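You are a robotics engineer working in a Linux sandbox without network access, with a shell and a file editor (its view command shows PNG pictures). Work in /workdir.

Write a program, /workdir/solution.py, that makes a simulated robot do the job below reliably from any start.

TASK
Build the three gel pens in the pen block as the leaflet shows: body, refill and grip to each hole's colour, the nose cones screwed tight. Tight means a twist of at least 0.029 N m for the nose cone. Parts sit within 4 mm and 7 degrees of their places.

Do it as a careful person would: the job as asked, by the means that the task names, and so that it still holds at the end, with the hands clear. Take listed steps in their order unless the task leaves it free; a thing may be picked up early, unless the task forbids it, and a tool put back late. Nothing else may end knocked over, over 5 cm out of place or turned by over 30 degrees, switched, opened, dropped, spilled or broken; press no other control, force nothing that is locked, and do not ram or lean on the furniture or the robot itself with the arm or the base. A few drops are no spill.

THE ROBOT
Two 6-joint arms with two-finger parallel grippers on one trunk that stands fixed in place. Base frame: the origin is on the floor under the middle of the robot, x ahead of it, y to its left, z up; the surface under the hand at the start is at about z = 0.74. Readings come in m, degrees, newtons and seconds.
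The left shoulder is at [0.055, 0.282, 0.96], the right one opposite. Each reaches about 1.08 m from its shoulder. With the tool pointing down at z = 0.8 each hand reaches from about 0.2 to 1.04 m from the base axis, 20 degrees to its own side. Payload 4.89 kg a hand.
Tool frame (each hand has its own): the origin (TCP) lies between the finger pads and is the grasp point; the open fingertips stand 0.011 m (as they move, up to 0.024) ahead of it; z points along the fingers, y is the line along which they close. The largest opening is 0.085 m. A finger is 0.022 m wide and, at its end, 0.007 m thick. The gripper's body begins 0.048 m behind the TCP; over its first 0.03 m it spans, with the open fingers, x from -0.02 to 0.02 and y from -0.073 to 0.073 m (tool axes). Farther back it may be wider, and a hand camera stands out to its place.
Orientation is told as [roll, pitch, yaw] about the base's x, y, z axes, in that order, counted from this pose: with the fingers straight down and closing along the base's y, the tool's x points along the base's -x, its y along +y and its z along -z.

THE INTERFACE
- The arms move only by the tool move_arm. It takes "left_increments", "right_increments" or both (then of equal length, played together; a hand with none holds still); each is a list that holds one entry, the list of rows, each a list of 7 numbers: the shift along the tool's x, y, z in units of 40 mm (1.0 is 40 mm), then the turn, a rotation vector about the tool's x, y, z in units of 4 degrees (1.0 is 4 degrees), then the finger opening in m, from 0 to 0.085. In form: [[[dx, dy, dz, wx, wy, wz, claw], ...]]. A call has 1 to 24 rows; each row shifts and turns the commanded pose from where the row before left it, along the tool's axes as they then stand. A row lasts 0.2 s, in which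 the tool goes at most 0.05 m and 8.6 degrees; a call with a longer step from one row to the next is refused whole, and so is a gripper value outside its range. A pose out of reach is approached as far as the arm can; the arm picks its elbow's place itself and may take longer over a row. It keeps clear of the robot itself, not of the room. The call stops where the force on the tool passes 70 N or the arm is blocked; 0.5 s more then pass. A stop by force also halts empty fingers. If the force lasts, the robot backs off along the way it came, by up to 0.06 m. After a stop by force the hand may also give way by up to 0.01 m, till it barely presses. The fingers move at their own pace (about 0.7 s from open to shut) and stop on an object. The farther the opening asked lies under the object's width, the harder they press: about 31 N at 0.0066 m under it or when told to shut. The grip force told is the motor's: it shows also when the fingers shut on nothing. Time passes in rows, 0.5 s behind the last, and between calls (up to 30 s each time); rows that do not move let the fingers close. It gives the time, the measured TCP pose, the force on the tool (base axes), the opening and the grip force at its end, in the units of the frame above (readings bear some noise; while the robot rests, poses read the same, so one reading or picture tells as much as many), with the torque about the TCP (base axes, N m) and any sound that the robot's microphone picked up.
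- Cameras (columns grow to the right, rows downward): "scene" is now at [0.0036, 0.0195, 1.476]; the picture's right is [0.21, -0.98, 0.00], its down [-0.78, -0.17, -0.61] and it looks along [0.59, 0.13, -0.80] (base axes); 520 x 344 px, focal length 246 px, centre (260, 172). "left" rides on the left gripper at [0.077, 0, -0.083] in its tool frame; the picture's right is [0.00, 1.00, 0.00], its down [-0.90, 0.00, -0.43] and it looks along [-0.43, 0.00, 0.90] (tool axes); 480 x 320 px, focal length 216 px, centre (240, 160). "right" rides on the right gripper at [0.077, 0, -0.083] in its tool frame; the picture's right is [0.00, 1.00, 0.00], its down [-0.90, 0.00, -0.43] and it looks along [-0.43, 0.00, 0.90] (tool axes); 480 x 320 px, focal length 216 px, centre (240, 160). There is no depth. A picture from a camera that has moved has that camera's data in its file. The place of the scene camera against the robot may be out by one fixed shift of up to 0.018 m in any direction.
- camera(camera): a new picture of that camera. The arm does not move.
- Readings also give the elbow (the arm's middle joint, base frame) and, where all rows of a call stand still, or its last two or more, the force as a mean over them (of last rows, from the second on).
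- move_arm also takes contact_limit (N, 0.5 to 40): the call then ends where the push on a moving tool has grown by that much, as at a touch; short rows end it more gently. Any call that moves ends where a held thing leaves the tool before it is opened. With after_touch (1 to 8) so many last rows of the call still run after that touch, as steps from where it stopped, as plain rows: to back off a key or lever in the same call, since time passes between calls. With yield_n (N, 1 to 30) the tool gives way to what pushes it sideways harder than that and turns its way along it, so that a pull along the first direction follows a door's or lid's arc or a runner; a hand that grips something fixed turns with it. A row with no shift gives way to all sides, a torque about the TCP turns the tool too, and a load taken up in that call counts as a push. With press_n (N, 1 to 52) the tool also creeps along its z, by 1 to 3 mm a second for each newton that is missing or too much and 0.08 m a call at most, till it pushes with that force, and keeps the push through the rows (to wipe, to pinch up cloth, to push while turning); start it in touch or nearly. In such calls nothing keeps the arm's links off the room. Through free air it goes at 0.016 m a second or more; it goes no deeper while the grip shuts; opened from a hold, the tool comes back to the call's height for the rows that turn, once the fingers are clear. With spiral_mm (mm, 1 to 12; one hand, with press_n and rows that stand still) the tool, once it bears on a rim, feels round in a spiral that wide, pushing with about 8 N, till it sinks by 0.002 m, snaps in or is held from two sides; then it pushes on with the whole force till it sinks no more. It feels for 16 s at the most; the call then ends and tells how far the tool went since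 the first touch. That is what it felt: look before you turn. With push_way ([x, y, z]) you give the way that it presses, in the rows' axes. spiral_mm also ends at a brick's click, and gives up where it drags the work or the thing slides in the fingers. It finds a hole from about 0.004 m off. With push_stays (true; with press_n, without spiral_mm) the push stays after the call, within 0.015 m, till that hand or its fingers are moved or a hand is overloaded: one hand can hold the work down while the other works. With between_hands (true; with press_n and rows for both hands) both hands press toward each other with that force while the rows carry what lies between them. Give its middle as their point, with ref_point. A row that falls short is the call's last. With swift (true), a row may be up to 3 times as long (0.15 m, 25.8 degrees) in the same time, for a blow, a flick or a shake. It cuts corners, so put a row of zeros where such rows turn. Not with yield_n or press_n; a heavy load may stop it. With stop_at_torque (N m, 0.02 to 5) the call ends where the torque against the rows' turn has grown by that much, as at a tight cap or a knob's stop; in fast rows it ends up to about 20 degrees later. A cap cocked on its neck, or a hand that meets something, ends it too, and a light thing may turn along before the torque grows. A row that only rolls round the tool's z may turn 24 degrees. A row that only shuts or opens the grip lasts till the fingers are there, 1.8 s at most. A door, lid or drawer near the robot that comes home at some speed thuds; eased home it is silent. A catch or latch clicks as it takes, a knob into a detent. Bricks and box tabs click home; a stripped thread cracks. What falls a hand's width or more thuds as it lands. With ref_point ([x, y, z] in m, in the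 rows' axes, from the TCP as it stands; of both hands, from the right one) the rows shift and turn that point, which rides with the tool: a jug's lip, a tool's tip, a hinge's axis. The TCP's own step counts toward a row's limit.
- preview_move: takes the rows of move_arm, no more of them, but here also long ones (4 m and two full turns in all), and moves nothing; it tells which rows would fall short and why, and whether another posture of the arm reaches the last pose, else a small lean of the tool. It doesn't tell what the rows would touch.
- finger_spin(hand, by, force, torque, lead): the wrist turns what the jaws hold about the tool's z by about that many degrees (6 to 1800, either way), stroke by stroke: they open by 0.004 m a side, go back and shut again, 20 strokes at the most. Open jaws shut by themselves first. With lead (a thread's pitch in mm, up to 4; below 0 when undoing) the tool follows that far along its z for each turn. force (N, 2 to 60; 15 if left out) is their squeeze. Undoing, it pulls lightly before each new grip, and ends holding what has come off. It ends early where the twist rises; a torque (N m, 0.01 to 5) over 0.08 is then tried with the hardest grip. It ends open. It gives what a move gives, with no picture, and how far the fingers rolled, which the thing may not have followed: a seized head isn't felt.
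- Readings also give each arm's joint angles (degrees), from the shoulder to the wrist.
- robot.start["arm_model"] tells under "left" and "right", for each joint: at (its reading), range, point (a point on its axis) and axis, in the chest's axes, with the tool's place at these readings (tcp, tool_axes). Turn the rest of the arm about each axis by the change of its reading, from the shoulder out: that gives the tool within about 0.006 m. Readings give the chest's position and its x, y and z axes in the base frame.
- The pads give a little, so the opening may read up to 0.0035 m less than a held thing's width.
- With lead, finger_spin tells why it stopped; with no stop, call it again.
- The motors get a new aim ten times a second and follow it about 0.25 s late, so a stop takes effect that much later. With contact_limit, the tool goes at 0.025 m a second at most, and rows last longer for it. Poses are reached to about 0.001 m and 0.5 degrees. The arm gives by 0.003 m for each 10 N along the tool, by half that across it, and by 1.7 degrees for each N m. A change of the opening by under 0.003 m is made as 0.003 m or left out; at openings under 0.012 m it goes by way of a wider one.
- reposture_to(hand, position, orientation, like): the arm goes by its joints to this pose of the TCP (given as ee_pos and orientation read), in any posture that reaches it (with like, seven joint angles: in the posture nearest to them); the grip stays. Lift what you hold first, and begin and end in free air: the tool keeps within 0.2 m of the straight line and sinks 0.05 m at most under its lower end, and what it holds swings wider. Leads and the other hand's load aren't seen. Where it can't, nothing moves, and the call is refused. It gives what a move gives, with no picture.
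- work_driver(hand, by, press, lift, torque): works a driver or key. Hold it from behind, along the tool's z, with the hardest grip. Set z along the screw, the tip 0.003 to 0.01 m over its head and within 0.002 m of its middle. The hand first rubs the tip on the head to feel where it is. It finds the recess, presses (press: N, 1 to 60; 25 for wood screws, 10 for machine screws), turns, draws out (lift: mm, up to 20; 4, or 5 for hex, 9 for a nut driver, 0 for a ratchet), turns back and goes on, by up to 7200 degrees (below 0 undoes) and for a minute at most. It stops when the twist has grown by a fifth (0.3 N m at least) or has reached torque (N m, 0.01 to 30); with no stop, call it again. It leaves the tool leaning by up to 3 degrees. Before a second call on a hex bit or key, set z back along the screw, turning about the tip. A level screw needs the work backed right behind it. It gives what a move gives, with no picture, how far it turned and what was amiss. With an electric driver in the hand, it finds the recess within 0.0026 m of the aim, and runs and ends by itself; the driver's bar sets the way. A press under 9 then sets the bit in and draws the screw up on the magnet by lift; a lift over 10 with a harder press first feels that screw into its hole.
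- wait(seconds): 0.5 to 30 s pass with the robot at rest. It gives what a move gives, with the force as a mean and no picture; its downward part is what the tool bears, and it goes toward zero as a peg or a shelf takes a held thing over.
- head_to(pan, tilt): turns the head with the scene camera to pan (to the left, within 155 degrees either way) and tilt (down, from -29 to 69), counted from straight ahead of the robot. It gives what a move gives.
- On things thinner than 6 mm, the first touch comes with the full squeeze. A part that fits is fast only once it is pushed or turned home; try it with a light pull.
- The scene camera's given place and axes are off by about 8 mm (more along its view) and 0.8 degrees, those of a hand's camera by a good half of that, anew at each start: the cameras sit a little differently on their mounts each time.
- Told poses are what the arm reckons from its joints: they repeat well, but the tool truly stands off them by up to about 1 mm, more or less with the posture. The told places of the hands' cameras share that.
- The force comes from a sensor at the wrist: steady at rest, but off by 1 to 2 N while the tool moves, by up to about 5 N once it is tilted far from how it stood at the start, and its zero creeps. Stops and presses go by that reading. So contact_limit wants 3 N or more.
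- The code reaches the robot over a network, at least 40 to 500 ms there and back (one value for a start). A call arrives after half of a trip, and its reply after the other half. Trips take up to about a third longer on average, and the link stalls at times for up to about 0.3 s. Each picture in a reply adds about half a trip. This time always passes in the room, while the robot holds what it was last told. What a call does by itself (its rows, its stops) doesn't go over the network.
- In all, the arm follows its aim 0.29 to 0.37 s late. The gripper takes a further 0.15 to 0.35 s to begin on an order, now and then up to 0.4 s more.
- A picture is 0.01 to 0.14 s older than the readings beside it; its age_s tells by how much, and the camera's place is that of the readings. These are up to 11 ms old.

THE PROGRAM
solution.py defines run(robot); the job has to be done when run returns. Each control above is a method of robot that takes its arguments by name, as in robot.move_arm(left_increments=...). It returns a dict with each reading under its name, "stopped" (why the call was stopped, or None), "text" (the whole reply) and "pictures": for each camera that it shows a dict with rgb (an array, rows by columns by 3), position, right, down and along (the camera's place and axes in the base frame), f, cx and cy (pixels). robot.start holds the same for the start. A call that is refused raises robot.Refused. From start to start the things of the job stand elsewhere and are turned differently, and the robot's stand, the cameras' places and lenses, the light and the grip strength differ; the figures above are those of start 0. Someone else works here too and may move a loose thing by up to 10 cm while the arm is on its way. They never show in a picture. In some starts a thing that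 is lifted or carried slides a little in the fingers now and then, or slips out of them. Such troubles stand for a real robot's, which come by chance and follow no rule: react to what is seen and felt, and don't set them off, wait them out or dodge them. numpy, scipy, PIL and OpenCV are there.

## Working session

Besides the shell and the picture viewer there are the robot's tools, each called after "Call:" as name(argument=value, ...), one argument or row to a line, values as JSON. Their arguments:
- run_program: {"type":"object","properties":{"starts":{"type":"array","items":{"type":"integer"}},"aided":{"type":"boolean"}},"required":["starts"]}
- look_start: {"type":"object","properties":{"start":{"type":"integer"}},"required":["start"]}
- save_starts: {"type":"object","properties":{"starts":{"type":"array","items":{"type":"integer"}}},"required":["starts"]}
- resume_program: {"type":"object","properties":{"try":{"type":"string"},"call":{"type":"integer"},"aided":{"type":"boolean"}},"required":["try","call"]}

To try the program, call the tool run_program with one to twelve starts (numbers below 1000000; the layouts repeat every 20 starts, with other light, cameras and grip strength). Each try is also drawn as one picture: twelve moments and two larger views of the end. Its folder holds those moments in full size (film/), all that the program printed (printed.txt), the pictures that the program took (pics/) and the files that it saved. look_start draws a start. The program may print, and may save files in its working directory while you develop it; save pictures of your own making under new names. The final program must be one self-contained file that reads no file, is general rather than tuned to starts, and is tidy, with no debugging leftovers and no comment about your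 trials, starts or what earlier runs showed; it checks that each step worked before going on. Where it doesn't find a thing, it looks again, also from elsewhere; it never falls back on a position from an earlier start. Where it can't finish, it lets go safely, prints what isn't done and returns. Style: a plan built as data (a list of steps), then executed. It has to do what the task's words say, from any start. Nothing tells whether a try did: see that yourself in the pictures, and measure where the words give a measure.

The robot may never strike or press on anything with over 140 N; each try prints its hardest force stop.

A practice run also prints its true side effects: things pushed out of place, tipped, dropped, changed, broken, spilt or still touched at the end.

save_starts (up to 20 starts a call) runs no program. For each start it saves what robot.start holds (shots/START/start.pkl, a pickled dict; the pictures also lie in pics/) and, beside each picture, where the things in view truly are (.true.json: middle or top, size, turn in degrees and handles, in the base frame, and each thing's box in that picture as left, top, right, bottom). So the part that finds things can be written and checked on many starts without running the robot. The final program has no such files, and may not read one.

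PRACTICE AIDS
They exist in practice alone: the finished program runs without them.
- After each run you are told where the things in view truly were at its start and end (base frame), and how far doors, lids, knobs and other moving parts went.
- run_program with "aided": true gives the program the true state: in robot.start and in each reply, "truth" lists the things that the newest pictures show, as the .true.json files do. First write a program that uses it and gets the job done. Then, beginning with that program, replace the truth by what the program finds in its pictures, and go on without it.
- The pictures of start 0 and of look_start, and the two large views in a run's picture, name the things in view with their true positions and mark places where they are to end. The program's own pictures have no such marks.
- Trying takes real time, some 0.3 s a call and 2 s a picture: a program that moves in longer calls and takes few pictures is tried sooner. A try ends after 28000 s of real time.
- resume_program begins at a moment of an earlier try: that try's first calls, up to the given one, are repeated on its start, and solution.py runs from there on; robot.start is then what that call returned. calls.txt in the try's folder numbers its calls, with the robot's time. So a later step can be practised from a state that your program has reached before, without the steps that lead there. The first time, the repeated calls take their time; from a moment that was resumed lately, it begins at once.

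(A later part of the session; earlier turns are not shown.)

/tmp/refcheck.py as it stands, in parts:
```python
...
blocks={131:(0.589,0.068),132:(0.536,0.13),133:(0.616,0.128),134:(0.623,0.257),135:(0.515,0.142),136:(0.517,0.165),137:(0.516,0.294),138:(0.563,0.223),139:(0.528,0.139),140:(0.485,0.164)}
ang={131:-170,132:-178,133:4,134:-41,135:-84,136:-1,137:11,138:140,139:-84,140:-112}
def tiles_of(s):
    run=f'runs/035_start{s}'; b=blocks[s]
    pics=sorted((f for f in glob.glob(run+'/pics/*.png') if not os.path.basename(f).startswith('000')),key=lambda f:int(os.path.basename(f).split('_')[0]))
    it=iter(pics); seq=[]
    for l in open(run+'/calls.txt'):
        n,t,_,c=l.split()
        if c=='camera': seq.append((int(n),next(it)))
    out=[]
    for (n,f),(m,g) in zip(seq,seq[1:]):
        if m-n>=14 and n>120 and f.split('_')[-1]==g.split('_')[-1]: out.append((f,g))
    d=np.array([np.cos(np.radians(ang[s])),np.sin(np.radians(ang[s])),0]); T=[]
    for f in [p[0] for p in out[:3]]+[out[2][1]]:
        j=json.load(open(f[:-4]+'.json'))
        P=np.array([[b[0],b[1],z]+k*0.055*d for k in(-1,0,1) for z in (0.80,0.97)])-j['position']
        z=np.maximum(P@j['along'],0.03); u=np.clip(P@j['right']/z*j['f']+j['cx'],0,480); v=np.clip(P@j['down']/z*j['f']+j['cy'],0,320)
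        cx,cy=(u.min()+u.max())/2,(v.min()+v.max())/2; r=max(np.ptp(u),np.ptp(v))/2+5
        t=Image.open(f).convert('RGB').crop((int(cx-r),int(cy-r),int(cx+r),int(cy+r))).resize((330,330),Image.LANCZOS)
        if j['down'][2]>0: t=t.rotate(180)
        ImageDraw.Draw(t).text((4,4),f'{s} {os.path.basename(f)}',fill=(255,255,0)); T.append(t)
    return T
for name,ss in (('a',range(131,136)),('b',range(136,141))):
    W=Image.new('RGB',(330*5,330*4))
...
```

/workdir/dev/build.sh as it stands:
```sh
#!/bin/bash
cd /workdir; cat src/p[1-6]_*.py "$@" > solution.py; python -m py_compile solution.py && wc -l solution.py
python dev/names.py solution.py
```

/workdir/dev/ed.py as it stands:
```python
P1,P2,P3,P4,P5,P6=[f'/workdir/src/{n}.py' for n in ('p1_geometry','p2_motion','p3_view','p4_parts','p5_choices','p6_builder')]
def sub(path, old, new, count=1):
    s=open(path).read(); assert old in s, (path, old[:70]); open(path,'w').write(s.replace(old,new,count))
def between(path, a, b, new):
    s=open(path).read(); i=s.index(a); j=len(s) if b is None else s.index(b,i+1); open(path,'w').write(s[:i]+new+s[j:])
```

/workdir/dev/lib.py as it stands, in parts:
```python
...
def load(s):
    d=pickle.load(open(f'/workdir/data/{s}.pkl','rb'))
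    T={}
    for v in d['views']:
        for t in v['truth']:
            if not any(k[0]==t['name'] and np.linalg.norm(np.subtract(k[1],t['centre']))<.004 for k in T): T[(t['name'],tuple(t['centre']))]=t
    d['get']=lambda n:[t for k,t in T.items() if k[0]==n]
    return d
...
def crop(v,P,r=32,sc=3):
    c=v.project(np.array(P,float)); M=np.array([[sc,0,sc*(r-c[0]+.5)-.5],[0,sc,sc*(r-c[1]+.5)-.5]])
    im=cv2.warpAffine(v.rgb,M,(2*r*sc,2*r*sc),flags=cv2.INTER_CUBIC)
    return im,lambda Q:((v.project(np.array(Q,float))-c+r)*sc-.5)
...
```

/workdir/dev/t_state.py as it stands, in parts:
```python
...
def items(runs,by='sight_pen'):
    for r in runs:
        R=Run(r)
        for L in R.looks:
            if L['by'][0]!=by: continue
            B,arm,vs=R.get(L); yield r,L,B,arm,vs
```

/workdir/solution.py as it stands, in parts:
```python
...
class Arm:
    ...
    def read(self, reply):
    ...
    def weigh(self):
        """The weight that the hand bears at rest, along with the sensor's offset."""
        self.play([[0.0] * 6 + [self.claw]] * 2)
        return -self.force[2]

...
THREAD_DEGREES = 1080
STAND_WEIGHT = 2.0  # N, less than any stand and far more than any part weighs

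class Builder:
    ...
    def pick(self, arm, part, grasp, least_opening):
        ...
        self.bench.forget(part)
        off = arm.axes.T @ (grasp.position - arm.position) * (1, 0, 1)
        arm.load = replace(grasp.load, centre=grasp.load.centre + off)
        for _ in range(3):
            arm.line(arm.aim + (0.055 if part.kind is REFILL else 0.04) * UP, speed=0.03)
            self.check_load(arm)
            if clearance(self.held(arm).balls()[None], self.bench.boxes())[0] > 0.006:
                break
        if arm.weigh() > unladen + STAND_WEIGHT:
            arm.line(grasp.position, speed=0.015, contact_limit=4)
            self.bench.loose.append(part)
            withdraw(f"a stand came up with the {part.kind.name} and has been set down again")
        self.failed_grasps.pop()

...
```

```bash
cd /workdir && cut -c1-200 runs/040_start141/log.txt
```

```text
[0 p0 0s] == pick ['right', 'Part(kind=Kind(name=', 'Grasp(position=array', '0.003'] cpu 0
[0 p0 0s]  pick right at [543.8 -83.4 783.5] merit 0.00 open 22 lean 0 down 0 roll 0 load [ 0.  0. 22.]
[4 p0 1574s]     weigh right -0
[9 p0 1583s]     weigh right 42
[12 p0 1590s] !!! pick right Part(kind=Kind(name= Grasp(position=array 0.003: a stand came up with the nose cone and has been set down again
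[12 p0 1590s] == mount ['nose cone', 'teal'] cpu 0
[29 p6 1635s]  located  nose cone [ 562.5 -130.3  755.2] tilt 103 hd -101 sc 0.52 err [-0.5  1.7  0.2] truth tilt 103
[29 p6 1635s]   team None
[29 p6 1635s]  pick right at [ 562.5 -130.1  776.5] merit 1.67 open 34 lean 132 down 0 roll 0 load [ 0.1 -0.2 21.3]
[32 p6 1651s]     weigh right -4
[37 p6 1661s]     weigh right 5
[37 p6 1661s]   picked op 0.0244 sq 41.8
[37 p6 1661s]  put aside
[37 p6 1661s]   seating 1.13 load [-14.2   0.   18.6] [-8.7  0.  -5. ]
[37 p6 1661s]   seating 1.93 load [-14.    0.   16.2] [-7.1  0.  -7.1]
[37 p6 1661s]   team ('right', 1.73)
[56 p12 1704s]  located  nose cone [ 359.9 -120.1  745.2] tilt 103 hd -43 sc 0.74 err [-1.1  0.9  0.2] truth tilt 103
[56 p12 1704s]   team ('right', 1.73)
[56 p12 1704s]  pick right at [ 364.5 -124.4  765.6] merit 1.73 open 22 lean -45 down 58 roll 0 load [-14.    0.   16.2]
[59 p12 1714s]     weigh right -3
[64 p12 1724s]     weigh right 10
[64 p12 1724s]   picked op 0.0128 sq 41.5
[64 p12 1724s]   seating 1.92 load [-13.6   0.   16.1] [-7.1  0.  -7.1]
[74 p15 1751s]   rings 0.58 n3 [543.7 144.2] bias [0. 0. 0.]
[74 p15 1751s]   seating 3.93 load [-13.6   0.   16.1] [-7.1  0.  -7.1]
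[79 p15 1762s]   hold left of 17 best 1.26 toward -30 pitch 58 op 0.0113 F [ 0.1 -1.3  1.3]
[79 p15 1762s]   insert right at [562.1 133.1 926.7] seat [543.7 144.2 878. ] deepest 881.0
[81 p15 1766s]    move_arm right [561.1 132.7 896.6] op=0.0128 F=[-1.1, -0.1, 1.2] Mz=-0.04 stop=touch []
[82 p15 1777s]    move_arm right [561.9 133.9 893. ] op=0.0128 F=[-1.4, 0.5, -0.1] Mz=-0.09 stop=sank ['the right tool went since the first touch: [0.0007, 0.0011, -0.0036]']
[83 p15 1778s]   inserted bottom [544.2 146.1 880.8] op 0.0128
[93 p17 1797s]   shows nose cone n2 True [('body', 818, -1, 0, 0), ('grip', 864, -1, 0, 0), ('cone', 892, -1, 0, 0)]
[93 p17 1797s] == screw ['teal'] cpu 18
[100 p19 1814s]   rings 0.75 n2 [544.5 142.7] bias [0. 0. 0.]
[104 p19 1824s]   hold left of 5 best 1.27 toward -30 pitch 58 op 0.0113 F [1.4 1.6 0.3]
[107 p19 1829s]   closed right at [544.4 143.2 905.5] op 0.0125
[108 p19 1859s]    finger_spin right [544.7 142.6 903.9] op=0.0197 F=[-0.5, -0.3, -0.4] Mz=-0.01 stop=None ['fingers rolled: 400.0']
[110 p19 1891s]    finger_spin right [544.4 142.3 904. ] op=0.0197 F=[-0.2, 0.4, -0.7] Mz=-0.02 stop=None ['fingers rolled: 400.0']
[112 p19 1929s]    finger_spin right [544.4 142.4 903.5] op=0.0197 F=[-0.5, 0.3, -0.6] Mz=-0.02 stop=the twist at the wrist rose to the torque asked for ['fingers rolled: 283.0', 'stopped: the twist a
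[117 p19 1948s]    finger_spin right [544.3 142.3 904.5] op=0.0197 F=[-0.3, 0.1, -0.4] Mz=0.0 stop=the twist at the wrist rose to the torque asked for ['fingers rolled: 0.0', 'stopped: the twist at th
[122 p19 1957s] == mount ['nose cone', 'purple'] cpu 21
[140 p25 1996s]  located  nose cone [537.2 -21.7 755.2] tilt 103 hd -120 sc 0.48 err [-0.8  2.3  0.2] truth tilt 103
[140 p25 1996s]   team None
[140 p25 1996s]  pick right at [541.1 -14.8 776.6] merit 2.49 open 18 lean -103 down 0 roll 0 load [-7.9  0.  21.4]
[143 p25 2008s]     weigh right 6
[148 p25 2018s]     weigh right 14
[148 p25 2018s]   picked op 0.0125 sq 42.2
[148 p25 2018s]  put aside
[148 p25 2018s]   seating 1.96 load [-14.2   0.   18.6] [-8.7  0.  -5. ]
[148 p25 2018s]   seating 2.0 load [-14.    0.   16.2] [-7.1  0.  -7.1]
[148 p25 2018s]   team ('right', 1.73)
[167 p31 2066s]  located  nose cone [357.7  18.8 745.2] tilt 103 hd -58 sc 0.70 err [-1.3  0.8  0.2] truth tilt 103
[167 p31 2066s]   team ('right', 1.73)
[167 p31 2066s]  pick right at [361.   13.5 765.6] merit 1.73 open 22 lean -45 down 58 roll 0 load [-14.    0.   16.2]
[170 p31 2078s]     weigh right 5
[175 p31 2087s]     weigh right 7
[175 p31 2087s]   picked op 0.0128 sq 41.7
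[175 p31 2087s]   seating 2.0 load [-13.3   0.   15.2] [-7.1  0.  -7.1]
[186 p34 2116s]   seating 4.0 load [-13.3   0.   15.2] [-7.1  0.  -7.1]
[191 p34 2127s]   hold left of 27 best 1.45 toward -20 pitch 50 op 0.0116 F [ 1.2 -0.4  0.5]
[191 p34 2127s]   insert right at [522.4  80.  926.1] seat [512.1  97.6 878. ] deepest 881.0
[193 p34 2132s]    move_arm right [522.2  79.3 892.8] op=0.0128 F=[0.0, -1.3, 0.3] Mz=-0.04 stop=touch []
[194 p34 2149s]    move_arm right [520.6  80.4 892.4] op=0.0128 F=[0.3, -0.8, 4.4] Mz=-0.05 stop=None ['the right tool went since the first touch: [-0.0018, 0.001, -0.0003]']
[195 p34 2150s]   inserted bottom [510.8  98.5 880.3] op 0.0128
[206 p36 2170s]   rings 0.65 n2 [542.9 142.9] bias [0. 0. 0.]
[206 p36 2170s]   shows nose cone n2 True [('body', 818, -2, 0, 0), ('grip', 864, -2, -1, 0), ('cone', 892, -2, 0, 0)]
[206 p36 2170s] == screw ['purple'] cpu 45
[215 p38 2197s]   rings 0.78 n2 [543.6 143.7] bias [-0.1 -0.8 -0.2]
[219 p38 2208s]   hold right of 21 best 1.97 toward 80 pitch 58 op 0.0113 F [ 3.  -3.6 -0.4]
[222 p38 2214s]   closed left at [512.5  98.3 903.8] op 0.0128
[223 p38 2244s]    finger_spin left [512.1  98.1 903.4] op=0.0197 F=[0.5, 0.3, -0.2] Mz=0.0 stop=None ['fingers rolled: 400.0']
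[225 p38 2275s]    finger_spin left [512.2  98.  904. ] op=0.0197 F=[0.3, -0.5, 0.0] Mz=0.0 stop=None ['fingers rolled: 400.0']
[227 p38 2313s]    finger_spin left [512.7  98.2 903.7] op=0.0203 F=[1.1, 0.0, -0.2] Mz=0.0 stop=the twist at the wrist rose to the torque asked for ['fingers rolled: 289.0', 'stopped: the twist at th
[232 p38 2332s]    finger_spin left [513.2  97.8 904.9] op=0.0197 F=[0.7, 0.3, -0.6] Mz=0.03 stop=the twist at the wrist rose to the torque asked for ['fingers rolled: 0.0', 'stopped: the twist at the
[237 p38 2340s] == clear_hands [] cpu 49
[]
```

```bash
cd /workdir && export OMP_NUM_THREADS=1 OPENBLAS_NUM_THREADS=1 && python3 - <<'E'
exec(open('/workdir/dev/ed.py').read())
sub(P6,'''STAND_WEIGHT = 2.0  # N, less than any stand and far more than any part weighs''','''HEAVY = 2.4         # N, less than the parts board weighs and far more than any part''')
sub(P6,'''        if arm.weigh() > unladen + STAND_WEIGHT:''','''        if not part.kind.is_long and arm.weigh() > unladen + HEAVY:     # the pads may have caught a peg''')
sub(P6,'''f"a stand came up with the {part.kind.name} and has been set down again"''','''f"the board came up with the {part.kind.name} and has been set down again"''')
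E
dev/build.sh && awk 'length>120' solution.py && cp solution.py /tmp/sol_041.py && diff /tmp/sol_035.py solution.py; cat dev/smokeall.sh; timeout 400 dev/smokeall.sh 0 1 2>&1 | tail -12; cmp solution.py /tmp/sol_041.py
```

```text
2185 solution.py
unused: []
307a308,312
>     def weigh(self):
>         """The weight that the hand bears at rest, along with the sensor's offset."""
>         self.play([[0.0] * 6 + [self.claw]] * 2)
>         return -self.force[2]
> 
1321a1327,1328
>         if kind is CONE:    # end to end, the pads must reach down to its tip
>             middle = middle - endwise * kind.half * abs(part.axis[2]) * UP
1332a1340,1348
> def unhindered(grasps, boxes):
>     """The grasps, with those marked down in which something else stands between the pads."""
>     positions, axes, widths = columns((grasp.position, grasp.axes, grasp.opening) for grasp in grasps)
>     local = lattice((-0.009, -0.003, 0.003, 0.009), (-0.3, 0, 0.3), 0.021) * np.array([[(1, w, 1)] for w in widths])
>     points = positions[:, None] + local @ axes.transpose(0, 2, 1)
>     gaps = clearance(np.concatenate([points, np.zeros((*points.shape[:2], 1))], 2), boxes)
>     return [replace(grasp, merit=grasp.merit - 0.5 * (gap < 0)) for grasp, gap in zip(grasps, gaps)]
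> 
> 
1485a1502
> HEAVY = 2.4         # N, less than the parts board weighs and far more than any part
1655c1672
<             failures = sum(flat_dist(position, part.centre) < 0.02 for position, _ in self.failed_grasps)
---
>             failures = sum(ramp(flat_dist(position, part.centre), 0.05, 0.015) for position, _ in self.failed_grasps)
1729a1747,1753
>         def withdraw(why):
>             arm.load = None
>             if arm.claw < grasp.opening:
>                 arm.set_claw(grasp.opening)
>             arm.line(arm.aim + lift, speed=0.04)
>             raise Trouble(why)
> 
1735a1760
>         unladen = arm.weigh()
1740,1741c1765
<             arm.line(arm.aim + lift, speed=0.04)
<             raise Trouble(f"the fingers met something on the way to the {part.kind.name}")
---
>             withdraw(f"the fingers met something on the way to the {part.kind.name}")
1746,1749c1770,1771
<         if arm.is_empty():
<             arm.set_claw(grasp.opening)
<             arm.line(arm.aim + lift, speed=0.04)
<             raise Trouble(f"the fingers closed beside the {part.kind.name}")
---
>         if arm.is_empty() or arm.position[2] > arm.aim[2] + 0.004:      # a finger may ride up on the part
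>             withdraw(f"the fingers closed beside the {part.kind.name}")
1757a1780,1783
>         if not part.kind.is_long and arm.weigh() > unladen + HEAVY:     # the pads may have caught a peg
>             arm.line(grasp.position, speed=0.015, contact_limit=4)
>             self.bench.loose.append(part)
>             withdraw(f"the board came up with the {part.kind.name} and has been set down again")
1807c1833
<         grasps, first = self.untried(grasps), self.nearer(part.centre)
---
>         grasps, first = unhindered(self.untried(grasps), boxes), self.nearer(part.centre)
#!/bin/bash
cd /workdir; export OMP_NUM_THREADS=1 OPENBLAS_NUM_THREADS=1
printf '%s\n' "$@" | xargs -P2 -n1 python -W ignore dev/smoke.py 2>&1 | sed -E 's/(aside n ){5,}/aside n ×many /' | cut -c1-330
  File "/workdir/dev/smoke.py", line 35, in go
    b=pickle.load(open(f'/workdir/data/{s}.bench','rb')); r=Mock(load(s)['start']); B=G['Builder']; ev=[]
                  ~~~~^^^^^^^^^^^^^^^^^^^^^^^^^^^^^^^^^
FileNotFoundError: [Errno 2] No such file or directory: '/workdir/data/1.bench'
Traceback (most recent call last):
  File "/workdir/dev/smoke.py", line 62, in <module>
    for s in map(int,sys.argv[1:]): go(s,0)
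                                    ~~^^^^^
  File "/workdir/dev/smoke.py", line 35, in go
    b=pickle.load(open(f'/workdir/data/{s}.bench','rb')); r=Mock(load(s)['start']); B=G['Builder']; ev=[]
                  ~~~~^^^^^^^^^^^^^^^^^^^^^^^^^^^^^^^^^
FileNotFoundError: [Errno 2] No such file or directory: '/workdir/data/0.bench'
```

```bash
cd /workdir && timeout 400 dev/smokeall.sh 20 21 2>&1 | tail -12; cmp solution.py /tmp/sol_041.py
```

```text
21 t 2096 calls 625 pics 139 cpu 160 aside n aside n aside n | All three pens are built.
20 t 2112 calls 622 pics 133 cpu 190 aside n aside n | All three pens are built.
```

Call:
run_program(
  starts=[151,154,155,156,158,159,160,161,165,170],
)

```text
start 151: the program ran to its end; ended at 2413 s after 804 calls; force stops 0; side effects: none; picture: runs/041_start151/film.png
truly, at the start (base frame, m): pen block middle [0.59, 0.068, 0.761], turned -170.0 degrees; gel pen body middle [0.567, 0.295, 0.766], turned 141.0 degrees; gel refill middle [0.64, -0.26, 0.808], turned 82.0 degrees; pen grip middle [0.613, -0.306, 0.746], turned 173.0 degrees; gel pen body middle [0.602, 0.267, 0.766], turned 141.0 degrees; gel refill middle [0.653, -0.171, 0.808], turned 82.0 degrees; pen grip middle [0.572, -0.275, 0.764], turned 178.0 degrees; gel pen body middle [0.532, 0.323, 0.766], turned 141.0 degrees; gel refill middle [0.647, -0.216, 0.808], turned 82.0 degrees; pen grip middle [0.576, -0.188, 0.756], turned 117.0 degrees; nose cone middle [0.58, -0.232, 0.755], turned 148.0 degrees; nose cone middle [0.537, -0.113, 0.745], turned -54.0 degrees; nose cone middle [0.613, -0.157, 0.755], turned -146.0 degrees; pen rest middle [0.567, 0.295, 0.752], turned -129.0 degrees; folded purple t-shirt middle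 [0.78, -0.43, 0.771], turned -89.0 degrees; folded purple t-shirt middle [0.79, -0.426, 0.75], turned -91.0 degrees
truly, at the end (base frame, m): pen block middle [0.587, 0.067, 0.761], turned -170.0 degrees; gel pen body middle [0.642, 0.077, 0.818], turned -25.0 degrees; pen grip middle [0.642, 0.076, 0.864], turned 15.0 degrees; gel pen body middle [0.587, 0.067, 0.818], turned -5.0 degrees; pen grip middle [0.586, 0.067, 0.864], turned 173.0 degrees; gel pen body middle [0.533, 0.058, 0.818], turned -26.0 degrees; pen grip middle [0.534, 0.058, 0.864], turned -94.0 degrees; nose cone middle [0.587, 0.067, 0.889], turned 123.0 degrees; nose cone middle [0.642, 0.077, 0.889], turned 173.0 degrees; nose cone middle [0.533, 0.058, 0.889], turned 76.0 degrees; pen rest middle [0.568, 0.295, 0.752], turned -129.0 degrees; pen parts board middle [0.597, -0.209, 0.76], turned -98.0 degrees
All three pens are built.

start 154: the program ran to its end; ended at 2288 s after 758 calls; force stops 0; side effects: none; picture: runs/041_start154/film.png
truly, at the start (base frame, m): pen block middle [0.622, 0.259, 0.761], turned -42.0 degrees; gel pen body middle [0.586, 0.446, 0.766], turned 179.0 degrees; gel refill middle [0.65, -0.025, 0.808], turned 90.0 degrees; pen grip middle [0.679, 0.053, 0.754], turned -83.0 degrees; gel pen body middle [0.631, 0.445, 0.766], turned 179.0 degrees; gel refill middle [0.65, 0.065, 0.808], turned 90.0 degrees; pen grip middle [0.673, 0.111, 0.746], turned 163.0 degrees; gel pen body middle [0.541, 0.447, 0.766], turned 179.0 degrees; gel refill middle [0.65, 0.02, 0.808], turned 90.0 degrees; pen grip middle [0.538, 0.104, 0.754], turned 23.0 degrees; nose cone middle [0.588, -0.054, 0.755], turned -72.0 degrees; nose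 cone middle [0.569, 0.086, 0.755], turned 124.0 degrees; nose cone middle [0.698, -0.004, 0.745], turned 0.0 degrees; pen parts board middle [0.6, 0.02, 0.76], turned -90.0 degrees; folded purple t-shirt middle [0.78, -0.23, 0.771], turned -89.0 degrees; folded purple t-shirt middle [0.79, -0.226, 0.75], turned -91.0 degrees
truly, at the end (base frame, m): pen block middle [0.623, 0.259, 0.761], turned -41.0 degrees; gel pen body middle [0.581, 0.295, 0.818], turned 18.0 degrees; pen grip middle [0.581, 0.295, 0.864], turned -166.0 degrees; gel pen body middle [0.622, 0.259, 0.818], turned -129.0 degrees; pen grip middle [0.622, 0.259, 0.864], turned 123.0 degrees; gel pen body middle [0.664, 0.222, 0.818], turned -129.0 degrees; pen grip middle [0.663, 0.222, 0.864], turned 96.0 degrees; nose cone middle [0.622, 0.259, 0.889], turned -89.0 degrees; nose cone middle [0.664, 0.222, 0.889], turned 73.0 degrees; nose cone middle [0.581, 0.295, 0.889], turned 2.0 degrees; pen rest middle [0.586, 0.446, 0.752], turned -91.0 degrees
All three pens are built.

start 155: the program ran to its end; ended at 2423 s after 861 calls; force stops 0; side effects: none; picture: runs/041_start155/film.png
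truly, at the start (base frame, m): pen block middle [0.515, 0.142, 0.761], turned -84.0 degrees; gel pen body middle [0.539, 0.363, 0.766], turned -172.0 degrees; gel refill middle [0.616, -0.125, 0.808], turned 91.0 degrees; pen grip middle [0.658, -0.146, 0.746], turned -92.0 degrees; gel pen body middle [0.584, 0.369, 0.766], turned -172.0 degrees; gel refill middle [0.615, -0.035, 0.808], turned 91.0 degrees; pen grip middle [0.587, -0.043, 0.761], turned 91.0 degrees; gel pen body middle [0.495, 0.357, 0.766], turned -172.0 degrees; gel refill middle [0.615, -0.08, 0.808], turned 91.0 degrees; pen grip middle [0.59, -0.076, 0.764], turned 172.0 degrees; nose cone middle [0.553, 0.016, 0.745], turned 8.0 degrees; nose cone middle [0.504, -0.097, 0.755], turned -10.0 degrees; nose cone middle [0.523, -0.156, 0.755], turned -43.0 degrees; folded purple t-shirt middle [0.73, -0.329, 0.771], turned -89.0 degrees; gel pen leaflet middle [0.792, 0.175, 0.873], turned -95.0 degrees; folded purple t-shirt middle [0.74, -0.325, 0.75], turned -91.0 degrees
truly, at the end (base frame, m): pen block middle [0.588, 0.158, 0.761], turned -83.0 degrees; gel pen body middle [0.582, 0.212, 0.818], turned -118.0 degrees; pen grip middle [0.582, 0.213, 0.864], turned -13.0 degrees; gel pen body middle [0.589, 0.158, 0.818], turned 10.0 degrees; pen grip middle [0.589, 0.158, 0.864], turned -115.0 degrees; gel pen body middle [0.595, 0.103, 0.818], turned -8.0 degrees; pen grip middle [0.595, 0.103, 0.864], turned -70.0 degrees; nose cone middle [0.582, 0.212, 0.889], turned 105.0 degrees; nose cone middle [0.595, 0.103, 0.889], turned 91.0 degrees; nose cone middle [0.589, 0.158, 0.889], turned -101.0 degrees; pen rest middle [0.54, 0.364, 0.752], turned -82.0 degrees
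set the left camera true: the pictures of the block do not agree
All three pens are built.

start 156: the program ran to its end; ended at 2359 s after 771 calls; force stops 0; side effects: none; picture: runs/041_start156/film.png
truly, at the start (base frame, m): pen block middle [0.516, 0.165, 0.761], turned -2.0 degrees; gel pen body middle [0.543, 0.364, 0.766], turned -169.0 degrees; gel refill middle [0.617, -0.143, 0.808], turned 99.0 degrees; pen grip middle [0.585, -0.195, 0.746], turned 10.0 degrees; gel pen body middle [0.587, 0.373, 0.766], turned -169.0 degrees; gel refill middle [0.602, -0.054, 0.808], turned 99.0 degrees; pen grip middle [0.57, -0.021, 0.754], turned 82.0 degrees; gel pen body middle [0.499, 0.356, 0.766], turned -169.0 degrees; gel refill middle [0.609, -0.099, 0.808], turned 99.0 degrees; pen grip middle [0.528, -0.039, 0.764], turned 174.0 degrees; nose cone middle [0.522, -0.177, 0.755], turned 174.0 degrees; nose cone middle [0.526, -0.097, 0.755], turned -98.0 degrees; nose cone middle [0.639, -0.195, 0.745], turned -56.0 degrees; pen rest middle [0.543, 0.365, 0.752], turned -79.0 degrees; folded purple t-shirt middle [0.73, -0.33, 0.771], turned -89.0 degrees; folded purple t-shirt middle [0.74, -0.326, 0.75], turned -91.0 degrees
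truly, at the end (base frame, m): pen block middle [0.516, 0.165, 0.761], turned -2.0 degrees; gel pen body middle [0.46, 0.168, 0.818], turned 103.0 degrees; pen grip middle [0.46, 0.168, 0.864], turned 166.0 degrees; gel pen body middle [0.515, 0.165, 0.818], turned -125.0 degrees; pen grip middle [0.515, 0.165, 0.864], turned -18.0 degrees; gel pen body middle [0.57, 0.164, 0.818], turned -106.0 degrees; pen grip middle [0.57, 0.163, 0.864], turned 173.0 degrees; nose cone middle [0.571, 0.164, 0.889], turned 118.0 degrees; nose cone middle [0.515, 0.165, 0.889], turned 131.0 degrees; nose cone middle [0.46, 0.168, 0.889], turned -8.0 degrees; pen rest middle [0.543, 0.365, 0.752], turned -79.0 degrees; folded purple t-shirt middle [0.73, -0.33, 0.771], turned -89.0 degrees
All three pens are built.

start 158: the program ran to its end; ended at 2555 s after 880 calls; force stops 0; side effects: none; picture: runs/041_start158/film.png
truly, at the start (base frame, m): pen block middle [0.561, 0.223, 0.761], turned 140.0 degrees; gel pen body middle [0.529, 0.458, 0.766], turned 147.0 degrees; gel refill middle [0.65, -0.025, 0.808], turned 90.0 degrees; pen grip middle [0.587, -0.01, 0.764], turned 156.0 degrees; gel pen body middle [0.566, 0.434, 0.766], turned 147.0 degrees; gel refill middle [0.65, 0.065, 0.808], turned 90.0 degrees; pen grip middle [0.613, 0.055, 0.764], turned 171.0 degrees; gel pen body middle [0.491, 0.483, 0.766], turned 147.0 degrees; gel refill middle [0.65, 0.02, 0.808], turned 90.0 degrees; pen grip middle [0.588, -0.064, 0.754], turned -13.0 degrees; nose cone middle [0.521, 0.042, 0.745], turned 175.0 degrees; nose cone middle [0.678, 0.008, 0.745], turned -177.0 degrees; nose cone middle [0.624, 0.108, 0.745], turned 167.0 degrees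; pen rest middle [0.529, 0.459, 0.752], turned -123.0 degrees; folded purple t-shirt middle [0.78, -0.23, 0.771], turned -89.0 degrees; folded purple t-shirt middle [0.79, -0.226, 0.75], turned -91.0 degrees
truly, at the end (base frame, m): pen block middle [0.486, 0.189, 0.761], turned 146.0 degrees; gel pen body middle [0.532, 0.159, 0.818], turned -118.0 degrees; pen grip middle [0.532, 0.159, 0.864], turned 157.0 degrees; gel pen body middle [0.486, 0.19, 0.818], turned -119.0 degrees; pen grip middle [0.486, 0.19, 0.864], turned -67.0 degrees; gel pen body middle [0.441, 0.22, 0.818], turned -91.0 degrees; pen grip middle [0.44, 0.22, 0.864], turned 88.0 degrees; nose cone middle [0.486, 0.19, 0.889], turned 114.0 degrees; nose cone middle [0.532, 0.159, 0.889], turned 163.0 degrees; nose cone middle [0.441, 0.22, 0.889], turned 100.0 degrees; pen rest middle [0.529, 0.459, 0.752], turned -123.0 degrees
set the left camera true: the pictures of the block do not agree
put a nose cone on the purple pen: the fingers met something on the way to the nose cone
All three pens are built.

start 159: the program ran to its end; ended at 2489 s after 840 calls; force stops 0; side effects: none; picture: runs/041_start159/film.png
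truly, at the start (base frame, m): pen block middle [0.529, 0.139, 0.761], turned -83.0 degrees; gel pen body middle [0.507, 0.347, 0.766], turned -170.0 degrees; gel refill middle [0.593, -0.108, 0.808], turned 91.0 degrees; pen grip middle [0.465, 0.016, 0.754], turned 111.0 degrees; gel pen body middle [0.552, 0.354, 0.766], turned -170.0 degrees; gel refill middle [0.592, -0.018, 0.808], turned 91.0 degrees; pen grip middle [0.531, -0.16, 0.746], turned 0.0 degrees; gel pen body middle [0.463, 0.339, 0.766], turned -170.0 degrees; gel refill middle [0.592, -0.063, 0.808], turned 91.0 degrees; pen grip middle [0.565, 0.02, 0.754], turned 104.0 degrees; nose cone middle [0.58, 0.038, 0.745], turned 61.0 degrees; nose cone middle [0.509, -0.077, 0.755], turned 46.0 degrees; nose cone middle [0.575, -0.146, 0.751], turned -168.0 degrees; pen rest middle [0.507, 0.347, 0.752], turned -80.0 degrees; gel pen leaflet middle [0.817, 0.132, 0.873], turned -85.0 degrees; pen parts board middle [0.542, -0.064, 0.76], turned -89.0 degrees
truly, at the end (base frame, m): pen block middle [0.531, 0.138, 0.761], turned -83.0 degrees; gel pen body middle [0.525, 0.192, 0.818], turned -114.0 degrees; pen grip middle [0.524, 0.192, 0.864], turned 101.0 degrees; gel pen body middle [0.531, 0.137, 0.818], turned -16.0 degrees; pen grip middle [0.531, 0.137, 0.864], turned -168.0 degrees; gel pen body middle [0.537, 0.083, 0.818], turned -2.0 degrees; pen grip middle [0.537, 0.083, 0.864], turned 101.0 degrees; nose cone middle [0.525, 0.192, 0.889], turned 156.0 degrees; nose cone middle [0.537, 0.083, 0.889], turned 69.0 degrees; nose cone middle [0.531, 0.137, 0.889], turned 97.0 degrees; pen rest middle [0.507, 0.347, 0.752], turned -80.0 degrees
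All three pens are built.

start 160: the program ran to its end; ended at 2831 s after 821 calls; force stops 0; side effects: none; picture: runs/041_start160/film.png
truly, at the start (base frame, m): pen block middle [0.489, 0.162, 0.761], turned -112.0 degrees; gel pen body middle [0.537, 0.38, 0.766], turned -162.0 degrees; gel refill middle [0.608, -0.149, 0.808], turned 94.0 degrees; pen grip middle [0.603, -0.022, 0.754], turned 124.0 degrees; gel pen body middle [0.58, 0.393, 0.766], turned -162.0 degrees; gel refill middle [0.601, -0.059, 0.808], turned 94.0 degrees; pen grip middle [0.574, -0.059, 0.764], turned 90.0 degrees; gel pen body middle [0.494, 0.366, 0.766], turned -162.0 degrees; gel refill middle [0.605, -0.104, 0.808], turned 94.0 degrees; pen grip middle [0.559, -0.199, 0.746], turned -11.0 degrees; nose cone middle [0.526, -0.037, 0.755], turned 128.0 degrees; nose cone middle [0.53, -0.111, 0.755], turned -178.0 degrees; nose cone middle [0.573, -0.124, 0.755], turned -53.0 degrees; gel pen leaflet middle [0.78, 0.237, 0.873], turned -101.0 degrees; folded purple t-shirt middle [0.73, -0.33, 0.771], turned -89.0 degrees; folded purple t-shirt middle [0.74, -0.326, 0.75], turned -91.0 degrees
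truly, at the end (base frame, m): pen block middle [0.489, 0.162, 0.761], turned -112.0 degrees; gel pen body middle [0.51, 0.213, 0.818], turned 105.0 degrees; pen grip middle [0.51, 0.213, 0.864], turned 38.0 degrees; gel pen body middle [0.489, 0.161, 0.818], turned 105.0 degrees; pen grip middle [0.489, 0.161, 0.864], turned -60.0 degrees; gel pen body middle [0.469, 0.111, 0.818], turned 86.0 degrees; pen grip middle [0.469, 0.111, 0.864], turned -161.0 degrees; nose cone middle [0.51, 0.213, 0.889], turned 172.0 degrees; nose cone middle [0.469, 0.111, 0.889], turned -152.0 degrees; nose cone middle [0.489, 0.161, 0.889], turned -158.0 degrees; pen rest middle [0.537, 0.38, 0.752], turned -72.0 degrees
put a nose cone on the pink pen: the nose cone slipped out of the right hand
put a nose cone on the teal pen: the fingers met something on the way to the nose cone
All three pens are built.

start 161: the program ran to its end; ended at 2789 s after 983 calls; force stops 0; side effects: none; picture: runs/041_start161/film.png
truly, at the start (base frame, m): pen block middle [0.545, 0.144, 0.761], turned -125.0 degrees; gel pen body middle [0.541, 0.402, 0.766], turned -153.0 degrees; gel refill middle [0.596, -0.126, 0.808], turned 94.0 degrees; pen grip middle [0.629, -0.085, 0.754], turned 114.0 degrees; gel pen body middle [0.582, 0.422, 0.766], turned -153.0 degrees; gel refill middle [0.591, -0.036, 0.808], turned 94.0 degrees; pen grip middle [0.529, -0.138, 0.764], turned 141.0 degrees; gel pen body middle [0.501, 0.382, 0.766], turned -153.0 degrees; gel refill middle [0.593, -0.081, 0.808], turned 94.0 degrees; pen grip middle [0.564, -0.089, 0.764], turned 124.0 degrees; nose cone middle [0.562, -0.132, 0.755], turned -15.0 degrees; nose cone middle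 [0.537, -0.024, 0.755], turned -25.0 degrees; nose cone middle [0.497, -0.017, 0.755], turned -105.0 degrees; folded purple t-shirt middle [0.73, -0.33, 0.771], turned -89.0 degrees; pen rest middle [0.541, 0.402, 0.752], turned -63.0 degrees; gel pen leaflet middle [0.771, 0.131, 0.873], turned -93.0 degrees
truly, at the end (base frame, m): pen block middle [0.546, 0.144, 0.761], turned -124.0 degrees; gel pen body middle [0.577, 0.189, 0.818], turned -119.0 degrees; pen grip middle [0.577, 0.189, 0.864], turned 172.0 degrees; gel pen body middle [0.546, 0.144, 0.818], turned -1.0 degrees; pen grip middle [0.546, 0.144, 0.864], turned 143.0 degrees; gel pen body middle [0.515, 0.098, 0.818], turned -28.0 degrees; pen grip middle [0.515, 0.098, 0.864], turned 112.0 degrees; nose cone middle [0.577, 0.189, 0.889], turned -167.0 degrees; nose cone middle [0.515, 0.098, 0.889], turned 163.0 degrees; nose cone middle [0.546, 0.144, 0.889], turned -165.0 degrees; pen rest middle [0.542, 0.403, 0.752], turned -63.0 degrees
All three pens are built.

start 165: the program ran to its end; ended at 2495 s after 839 calls; force stops 0; side effects: none; picture: runs/041_start165/film.png
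truly, at the start (base frame, m): pen block middle [0.535, 0.168, 0.761], turned 132.0 degrees; gel pen body middle [0.603, 0.4, 0.766], turned 162.0 degrees; gel refill middle [0.646, -0.142, 0.808], turned 84.0 degrees; pen grip middle [0.621, -0.11, 0.764], turned -129.0 degrees; gel pen body middle [0.646, 0.386, 0.766], turned 162.0 degrees; gel refill middle [0.656, -0.052, 0.808], turned 84.0 degrees; pen grip middle [0.532, -0.03, 0.754], turned -59.0 degrees; gel pen body middle [0.56, 0.414, 0.766], turned 162.0 degrees; gel refill middle [0.651, -0.097, 0.808], turned 84.0 degrees; pen grip middle [0.601, -0.018, 0.764], turned -51.0 degrees; nose cone middle [0.599, -0.077, 0.755], turned -33.0 degrees; nose cone middle [0.639, -0.208, 0.745], turned -130.0 degrees; nose cone middle [0.598, -0.177, 0.749], turned 165.0 degrees; pen parts board middle [0.601, -0.092, 0.76], turned -96.0 degrees; pen rest middle [0.603, 0.4, 0.752], turned -108.0 degrees; folded purple t-shirt middle [0.78, -0.33, 0.771], turned -89.0 degrees
truly, at the end (base frame, m): pen block middle [0.535, 0.167, 0.761], turned 132.0 degrees; gel pen body middle [0.571, 0.126, 0.818], turned 10.0 degrees; pen grip middle [0.571, 0.126, 0.864], turned -125.0 degrees; gel pen body middle [0.534, 0.167, 0.818], turned -120.0 degrees; pen grip middle [0.534, 0.167, 0.864], turned -70.0 degrees; gel pen body middle [0.499, 0.209, 0.818], turned -118.0 degrees; pen grip middle [0.499, 0.208, 0.864], turned -11.0 degrees; nose cone middle [0.534, 0.167, 0.889], turned 85.0 degrees; nose cone middle [0.571, 0.126, 0.889], turned -24.0 degrees; nose cone middle [0.499, 0.209, 0.889], turned 61.0 degrees; pen rest middle [0.604, 0.4, 0.752], turned -109.0 degrees
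Putting on the grip: the grip does not go in
All three pens are built.

start 170: the program ran to its end; ended at 2532 s after 777 calls; force stops 0; side effects: none; picture: runs/041_start170/film.png
truly, at the start (base frame, m): pen block middle [0.511, 0.121, 0.761], turned -52.0 degrees; gel pen body middle [0.486, 0.375, 0.766], turned -147.0 degrees; gel refill middle [0.6, -0.125, 0.808], turned 90.0 degrees; pen grip middle [0.563, -0.104, 0.764], turned 33.0 degrees; gel pen body middle [0.524, 0.4, 0.766], turned -147.0 degrees; gel refill middle [0.6, -0.035, 0.808], turned 90.0 degrees; pen grip middle [0.56, -0.017, 0.764], turned -21.0 degrees; gel pen body middle [0.448, 0.351, 0.766], turned -147.0 degrees; gel refill middle [0.6, -0.08, 0.808], turned 90.0 degrees; pen grip middle [0.63, -0.118, 0.754], turned -52.0 degrees; nose cone middle [0.531, -0.053, 0.755], turned -79.0 degrees; nose cone middle [0.584, -0.195, 0.745], turned -147.0 degrees; nose cone middle [0.51, -0.057, 0.756], turned 73.0 degrees; gel pen leaflet middle [0.783, 0.227, 0.873], turned -98.0 degrees; folded purple t-shirt middle [0.73, -0.33, 0.771], turned -89.0 degrees; pen parts board middle [0.55, -0.08, 0.76], turned -90.0 degrees
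truly, at the end (base frame, m): pen block middle [0.511, 0.121, 0.761], turned -52.0 degrees; gel pen body middle [0.478, 0.165, 0.818], turned -110.0 degrees; pen grip middle [0.478, 0.164, 0.864], turned 131.0 degrees; gel pen body middle [0.511, 0.121, 0.818], turned -137.0 degrees; pen grip middle [0.511, 0.12, 0.864], turned -100.0 degrees; gel pen body middle [0.545, 0.078, 0.818], turned -144.0 degrees; gel refill middle [0.545, 0.078, 0.843], turned 117.0 degrees; pen grip middle [0.544, 0.078, 0.864], turned 69.0 degrees; nose cone middle [0.545, 0.078, 0.889], turned -99.0 degrees; nose cone middle [0.478, 0.165, 0.889], turned 68.0 degrees; nose cone middle [0.511, 0.121, 0.889], turned -130.0 degrees; pen rest middle [0.486, 0.376, 0.752], turned -57.0 degrees
All three pens are built.
```

```bash
cd /workdir && cmp solution.py /tmp/sol_041.py && grep -c finger_spin runs/041_start1*/calls.txt | tr '\n' ' ' && python3 - <<'E'
import glob, os, json
import numpy as np
from PIL import Image, ImageDraw
W=Image.new('RGB',(336*5,224*4))
for r,(s,b) in enumerate(((155,(0.515,0.142,0.781)),(158,(0.561,0.223,0.781)))):
    fs=sorted((f for f in glob.glob(f'runs/041_start{s}/pics/*.png') if not os.path.basename(f).startswith('000')),key=lambda f:int(os.path.basename(f).split('_')[0]))[:10]
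    for k,f in enumerate(fs):
        j=json.load(open(f[:-4]+'.json')); im=Image.open(f).convert('RGB'); d=ImageDraw.Draw(im)
        P=np.array(b)-j['position']; z=P@j['along']; u=P@j['right']/z*j['f']+j['cx']; v=P@j['down']/z*j['f']+j['cy']
        d.ellipse((u-5,v-5,u+5,v+5),outline=(255,0,0),width=2)
        im=im.resize((336,224),Image.LANCZOS); ImageDraw.Draw(im).text((4,4),f"{s} {os.path.basename(f)} z={j['position'][2]:.2f}",fill=(255,255,0))
        W.paste(im,(336*(k%5),224*(2*r+k//5)))
W.save('/tmp/m.png')
E
python3 - <<'E'
s=open('/tmp/refcheck.py').read()
s=s.replace("runs/035_start","/workdir/runs/041_start")
import re
s=re.sub(r"blocks=\{.*\}\nang=\{.*\}","blocks={151:(0.587,0.067),154:(0.623,0.259),155:(0.588,0.158),156:(0.516,0.165),158:(0.486,0.189),159:(0.531,0.138),160:(0.489,0.162),161:(0.546,0.144),165:(0.535,0.167),170:(0.511,0.121)}\nang={151:-170,154:-41,155:-83,156:-2,158:146,159:-83,160:-112,161:-124,165:132,170:-52}",s)
s=s.replace("(('a',range(131,136)),('b',range(136,141)))","(('a',list(blocks)[:5]),('b',list(blocks)[5:]))").replace("ref035","ref041").replace("330","280").replace("m-n>=14","m-n>=15")
s+='''
W=Image.new('RGB',(300*5,300*2))
for k,(s,b) in enumerate(blocks.items()):
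    fs=sorted(glob.glob(f'/workdir/runs/041_start{s}/pics/*.png'),key=lambda f:int(os.path.basename(f).split('_')[0]))
    d=np.array([np.cos(np.radians(ang[s])),np.sin(np.radians(ang[s])),0]); best=None
    for f in fs[-12:]:
        j=json.load(open(f[:-4]+'.json'))
        P=np.array([[b[0],b[1],z]+k*0.055*d for k in(-1,0,1) for z in (0.775,0.895)])-j['position']
        z=P@j['along']; u=P@j['right']/z*j['f']+j['cx']; v=P@j['down']/z*j['f']+j['cy']
        if (z>0).all() and u.min()>5 and u.max()<475 and v.min()>5 and v.max()<315:
            sc=abs(u[0]-u[4])*abs(v[0]-v[1])
            if best is None or sc>best[0]: best=(sc,f,u,v,j)
    _,f,u,v,j=best
    cx,cy=(u.min()+u.max())/2,(v.min()+v.max())/2; r=max(np.ptp(u),np.ptp(v))/2+22
    t=Image.open(f).convert('RGB').crop((int(cx-r),int(cy-r),int(cx+r),int(cy+r))).resize((300,300),Image.LANCZOS)
    if j['down'][2]>0: t=t.rotate(180)
    ImageDraw.Draw(t).text((4,4),f'{s} {os.path.basename(f)}',fill=(255,255,0)); W.paste(t,(300*(k%5),300*(k//5)))
W.save('/tmp/end041.png')
'''
exec(s)
E
```

```text
runs/041_start151/calls.txt:12 runs/041_start154/calls.txt:12 runs/041_start155/calls.txt:12 runs/041_start156/calls.txt:12 runs/041_start158/calls.txt:12 runs/041_start159/calls.txt:12 runs/041_start160/calls.txt:12 runs/041_start161/calls.txt:12 runs/041_start165/calls.txt:12 runs/041_start170/calls.txt:12 
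```

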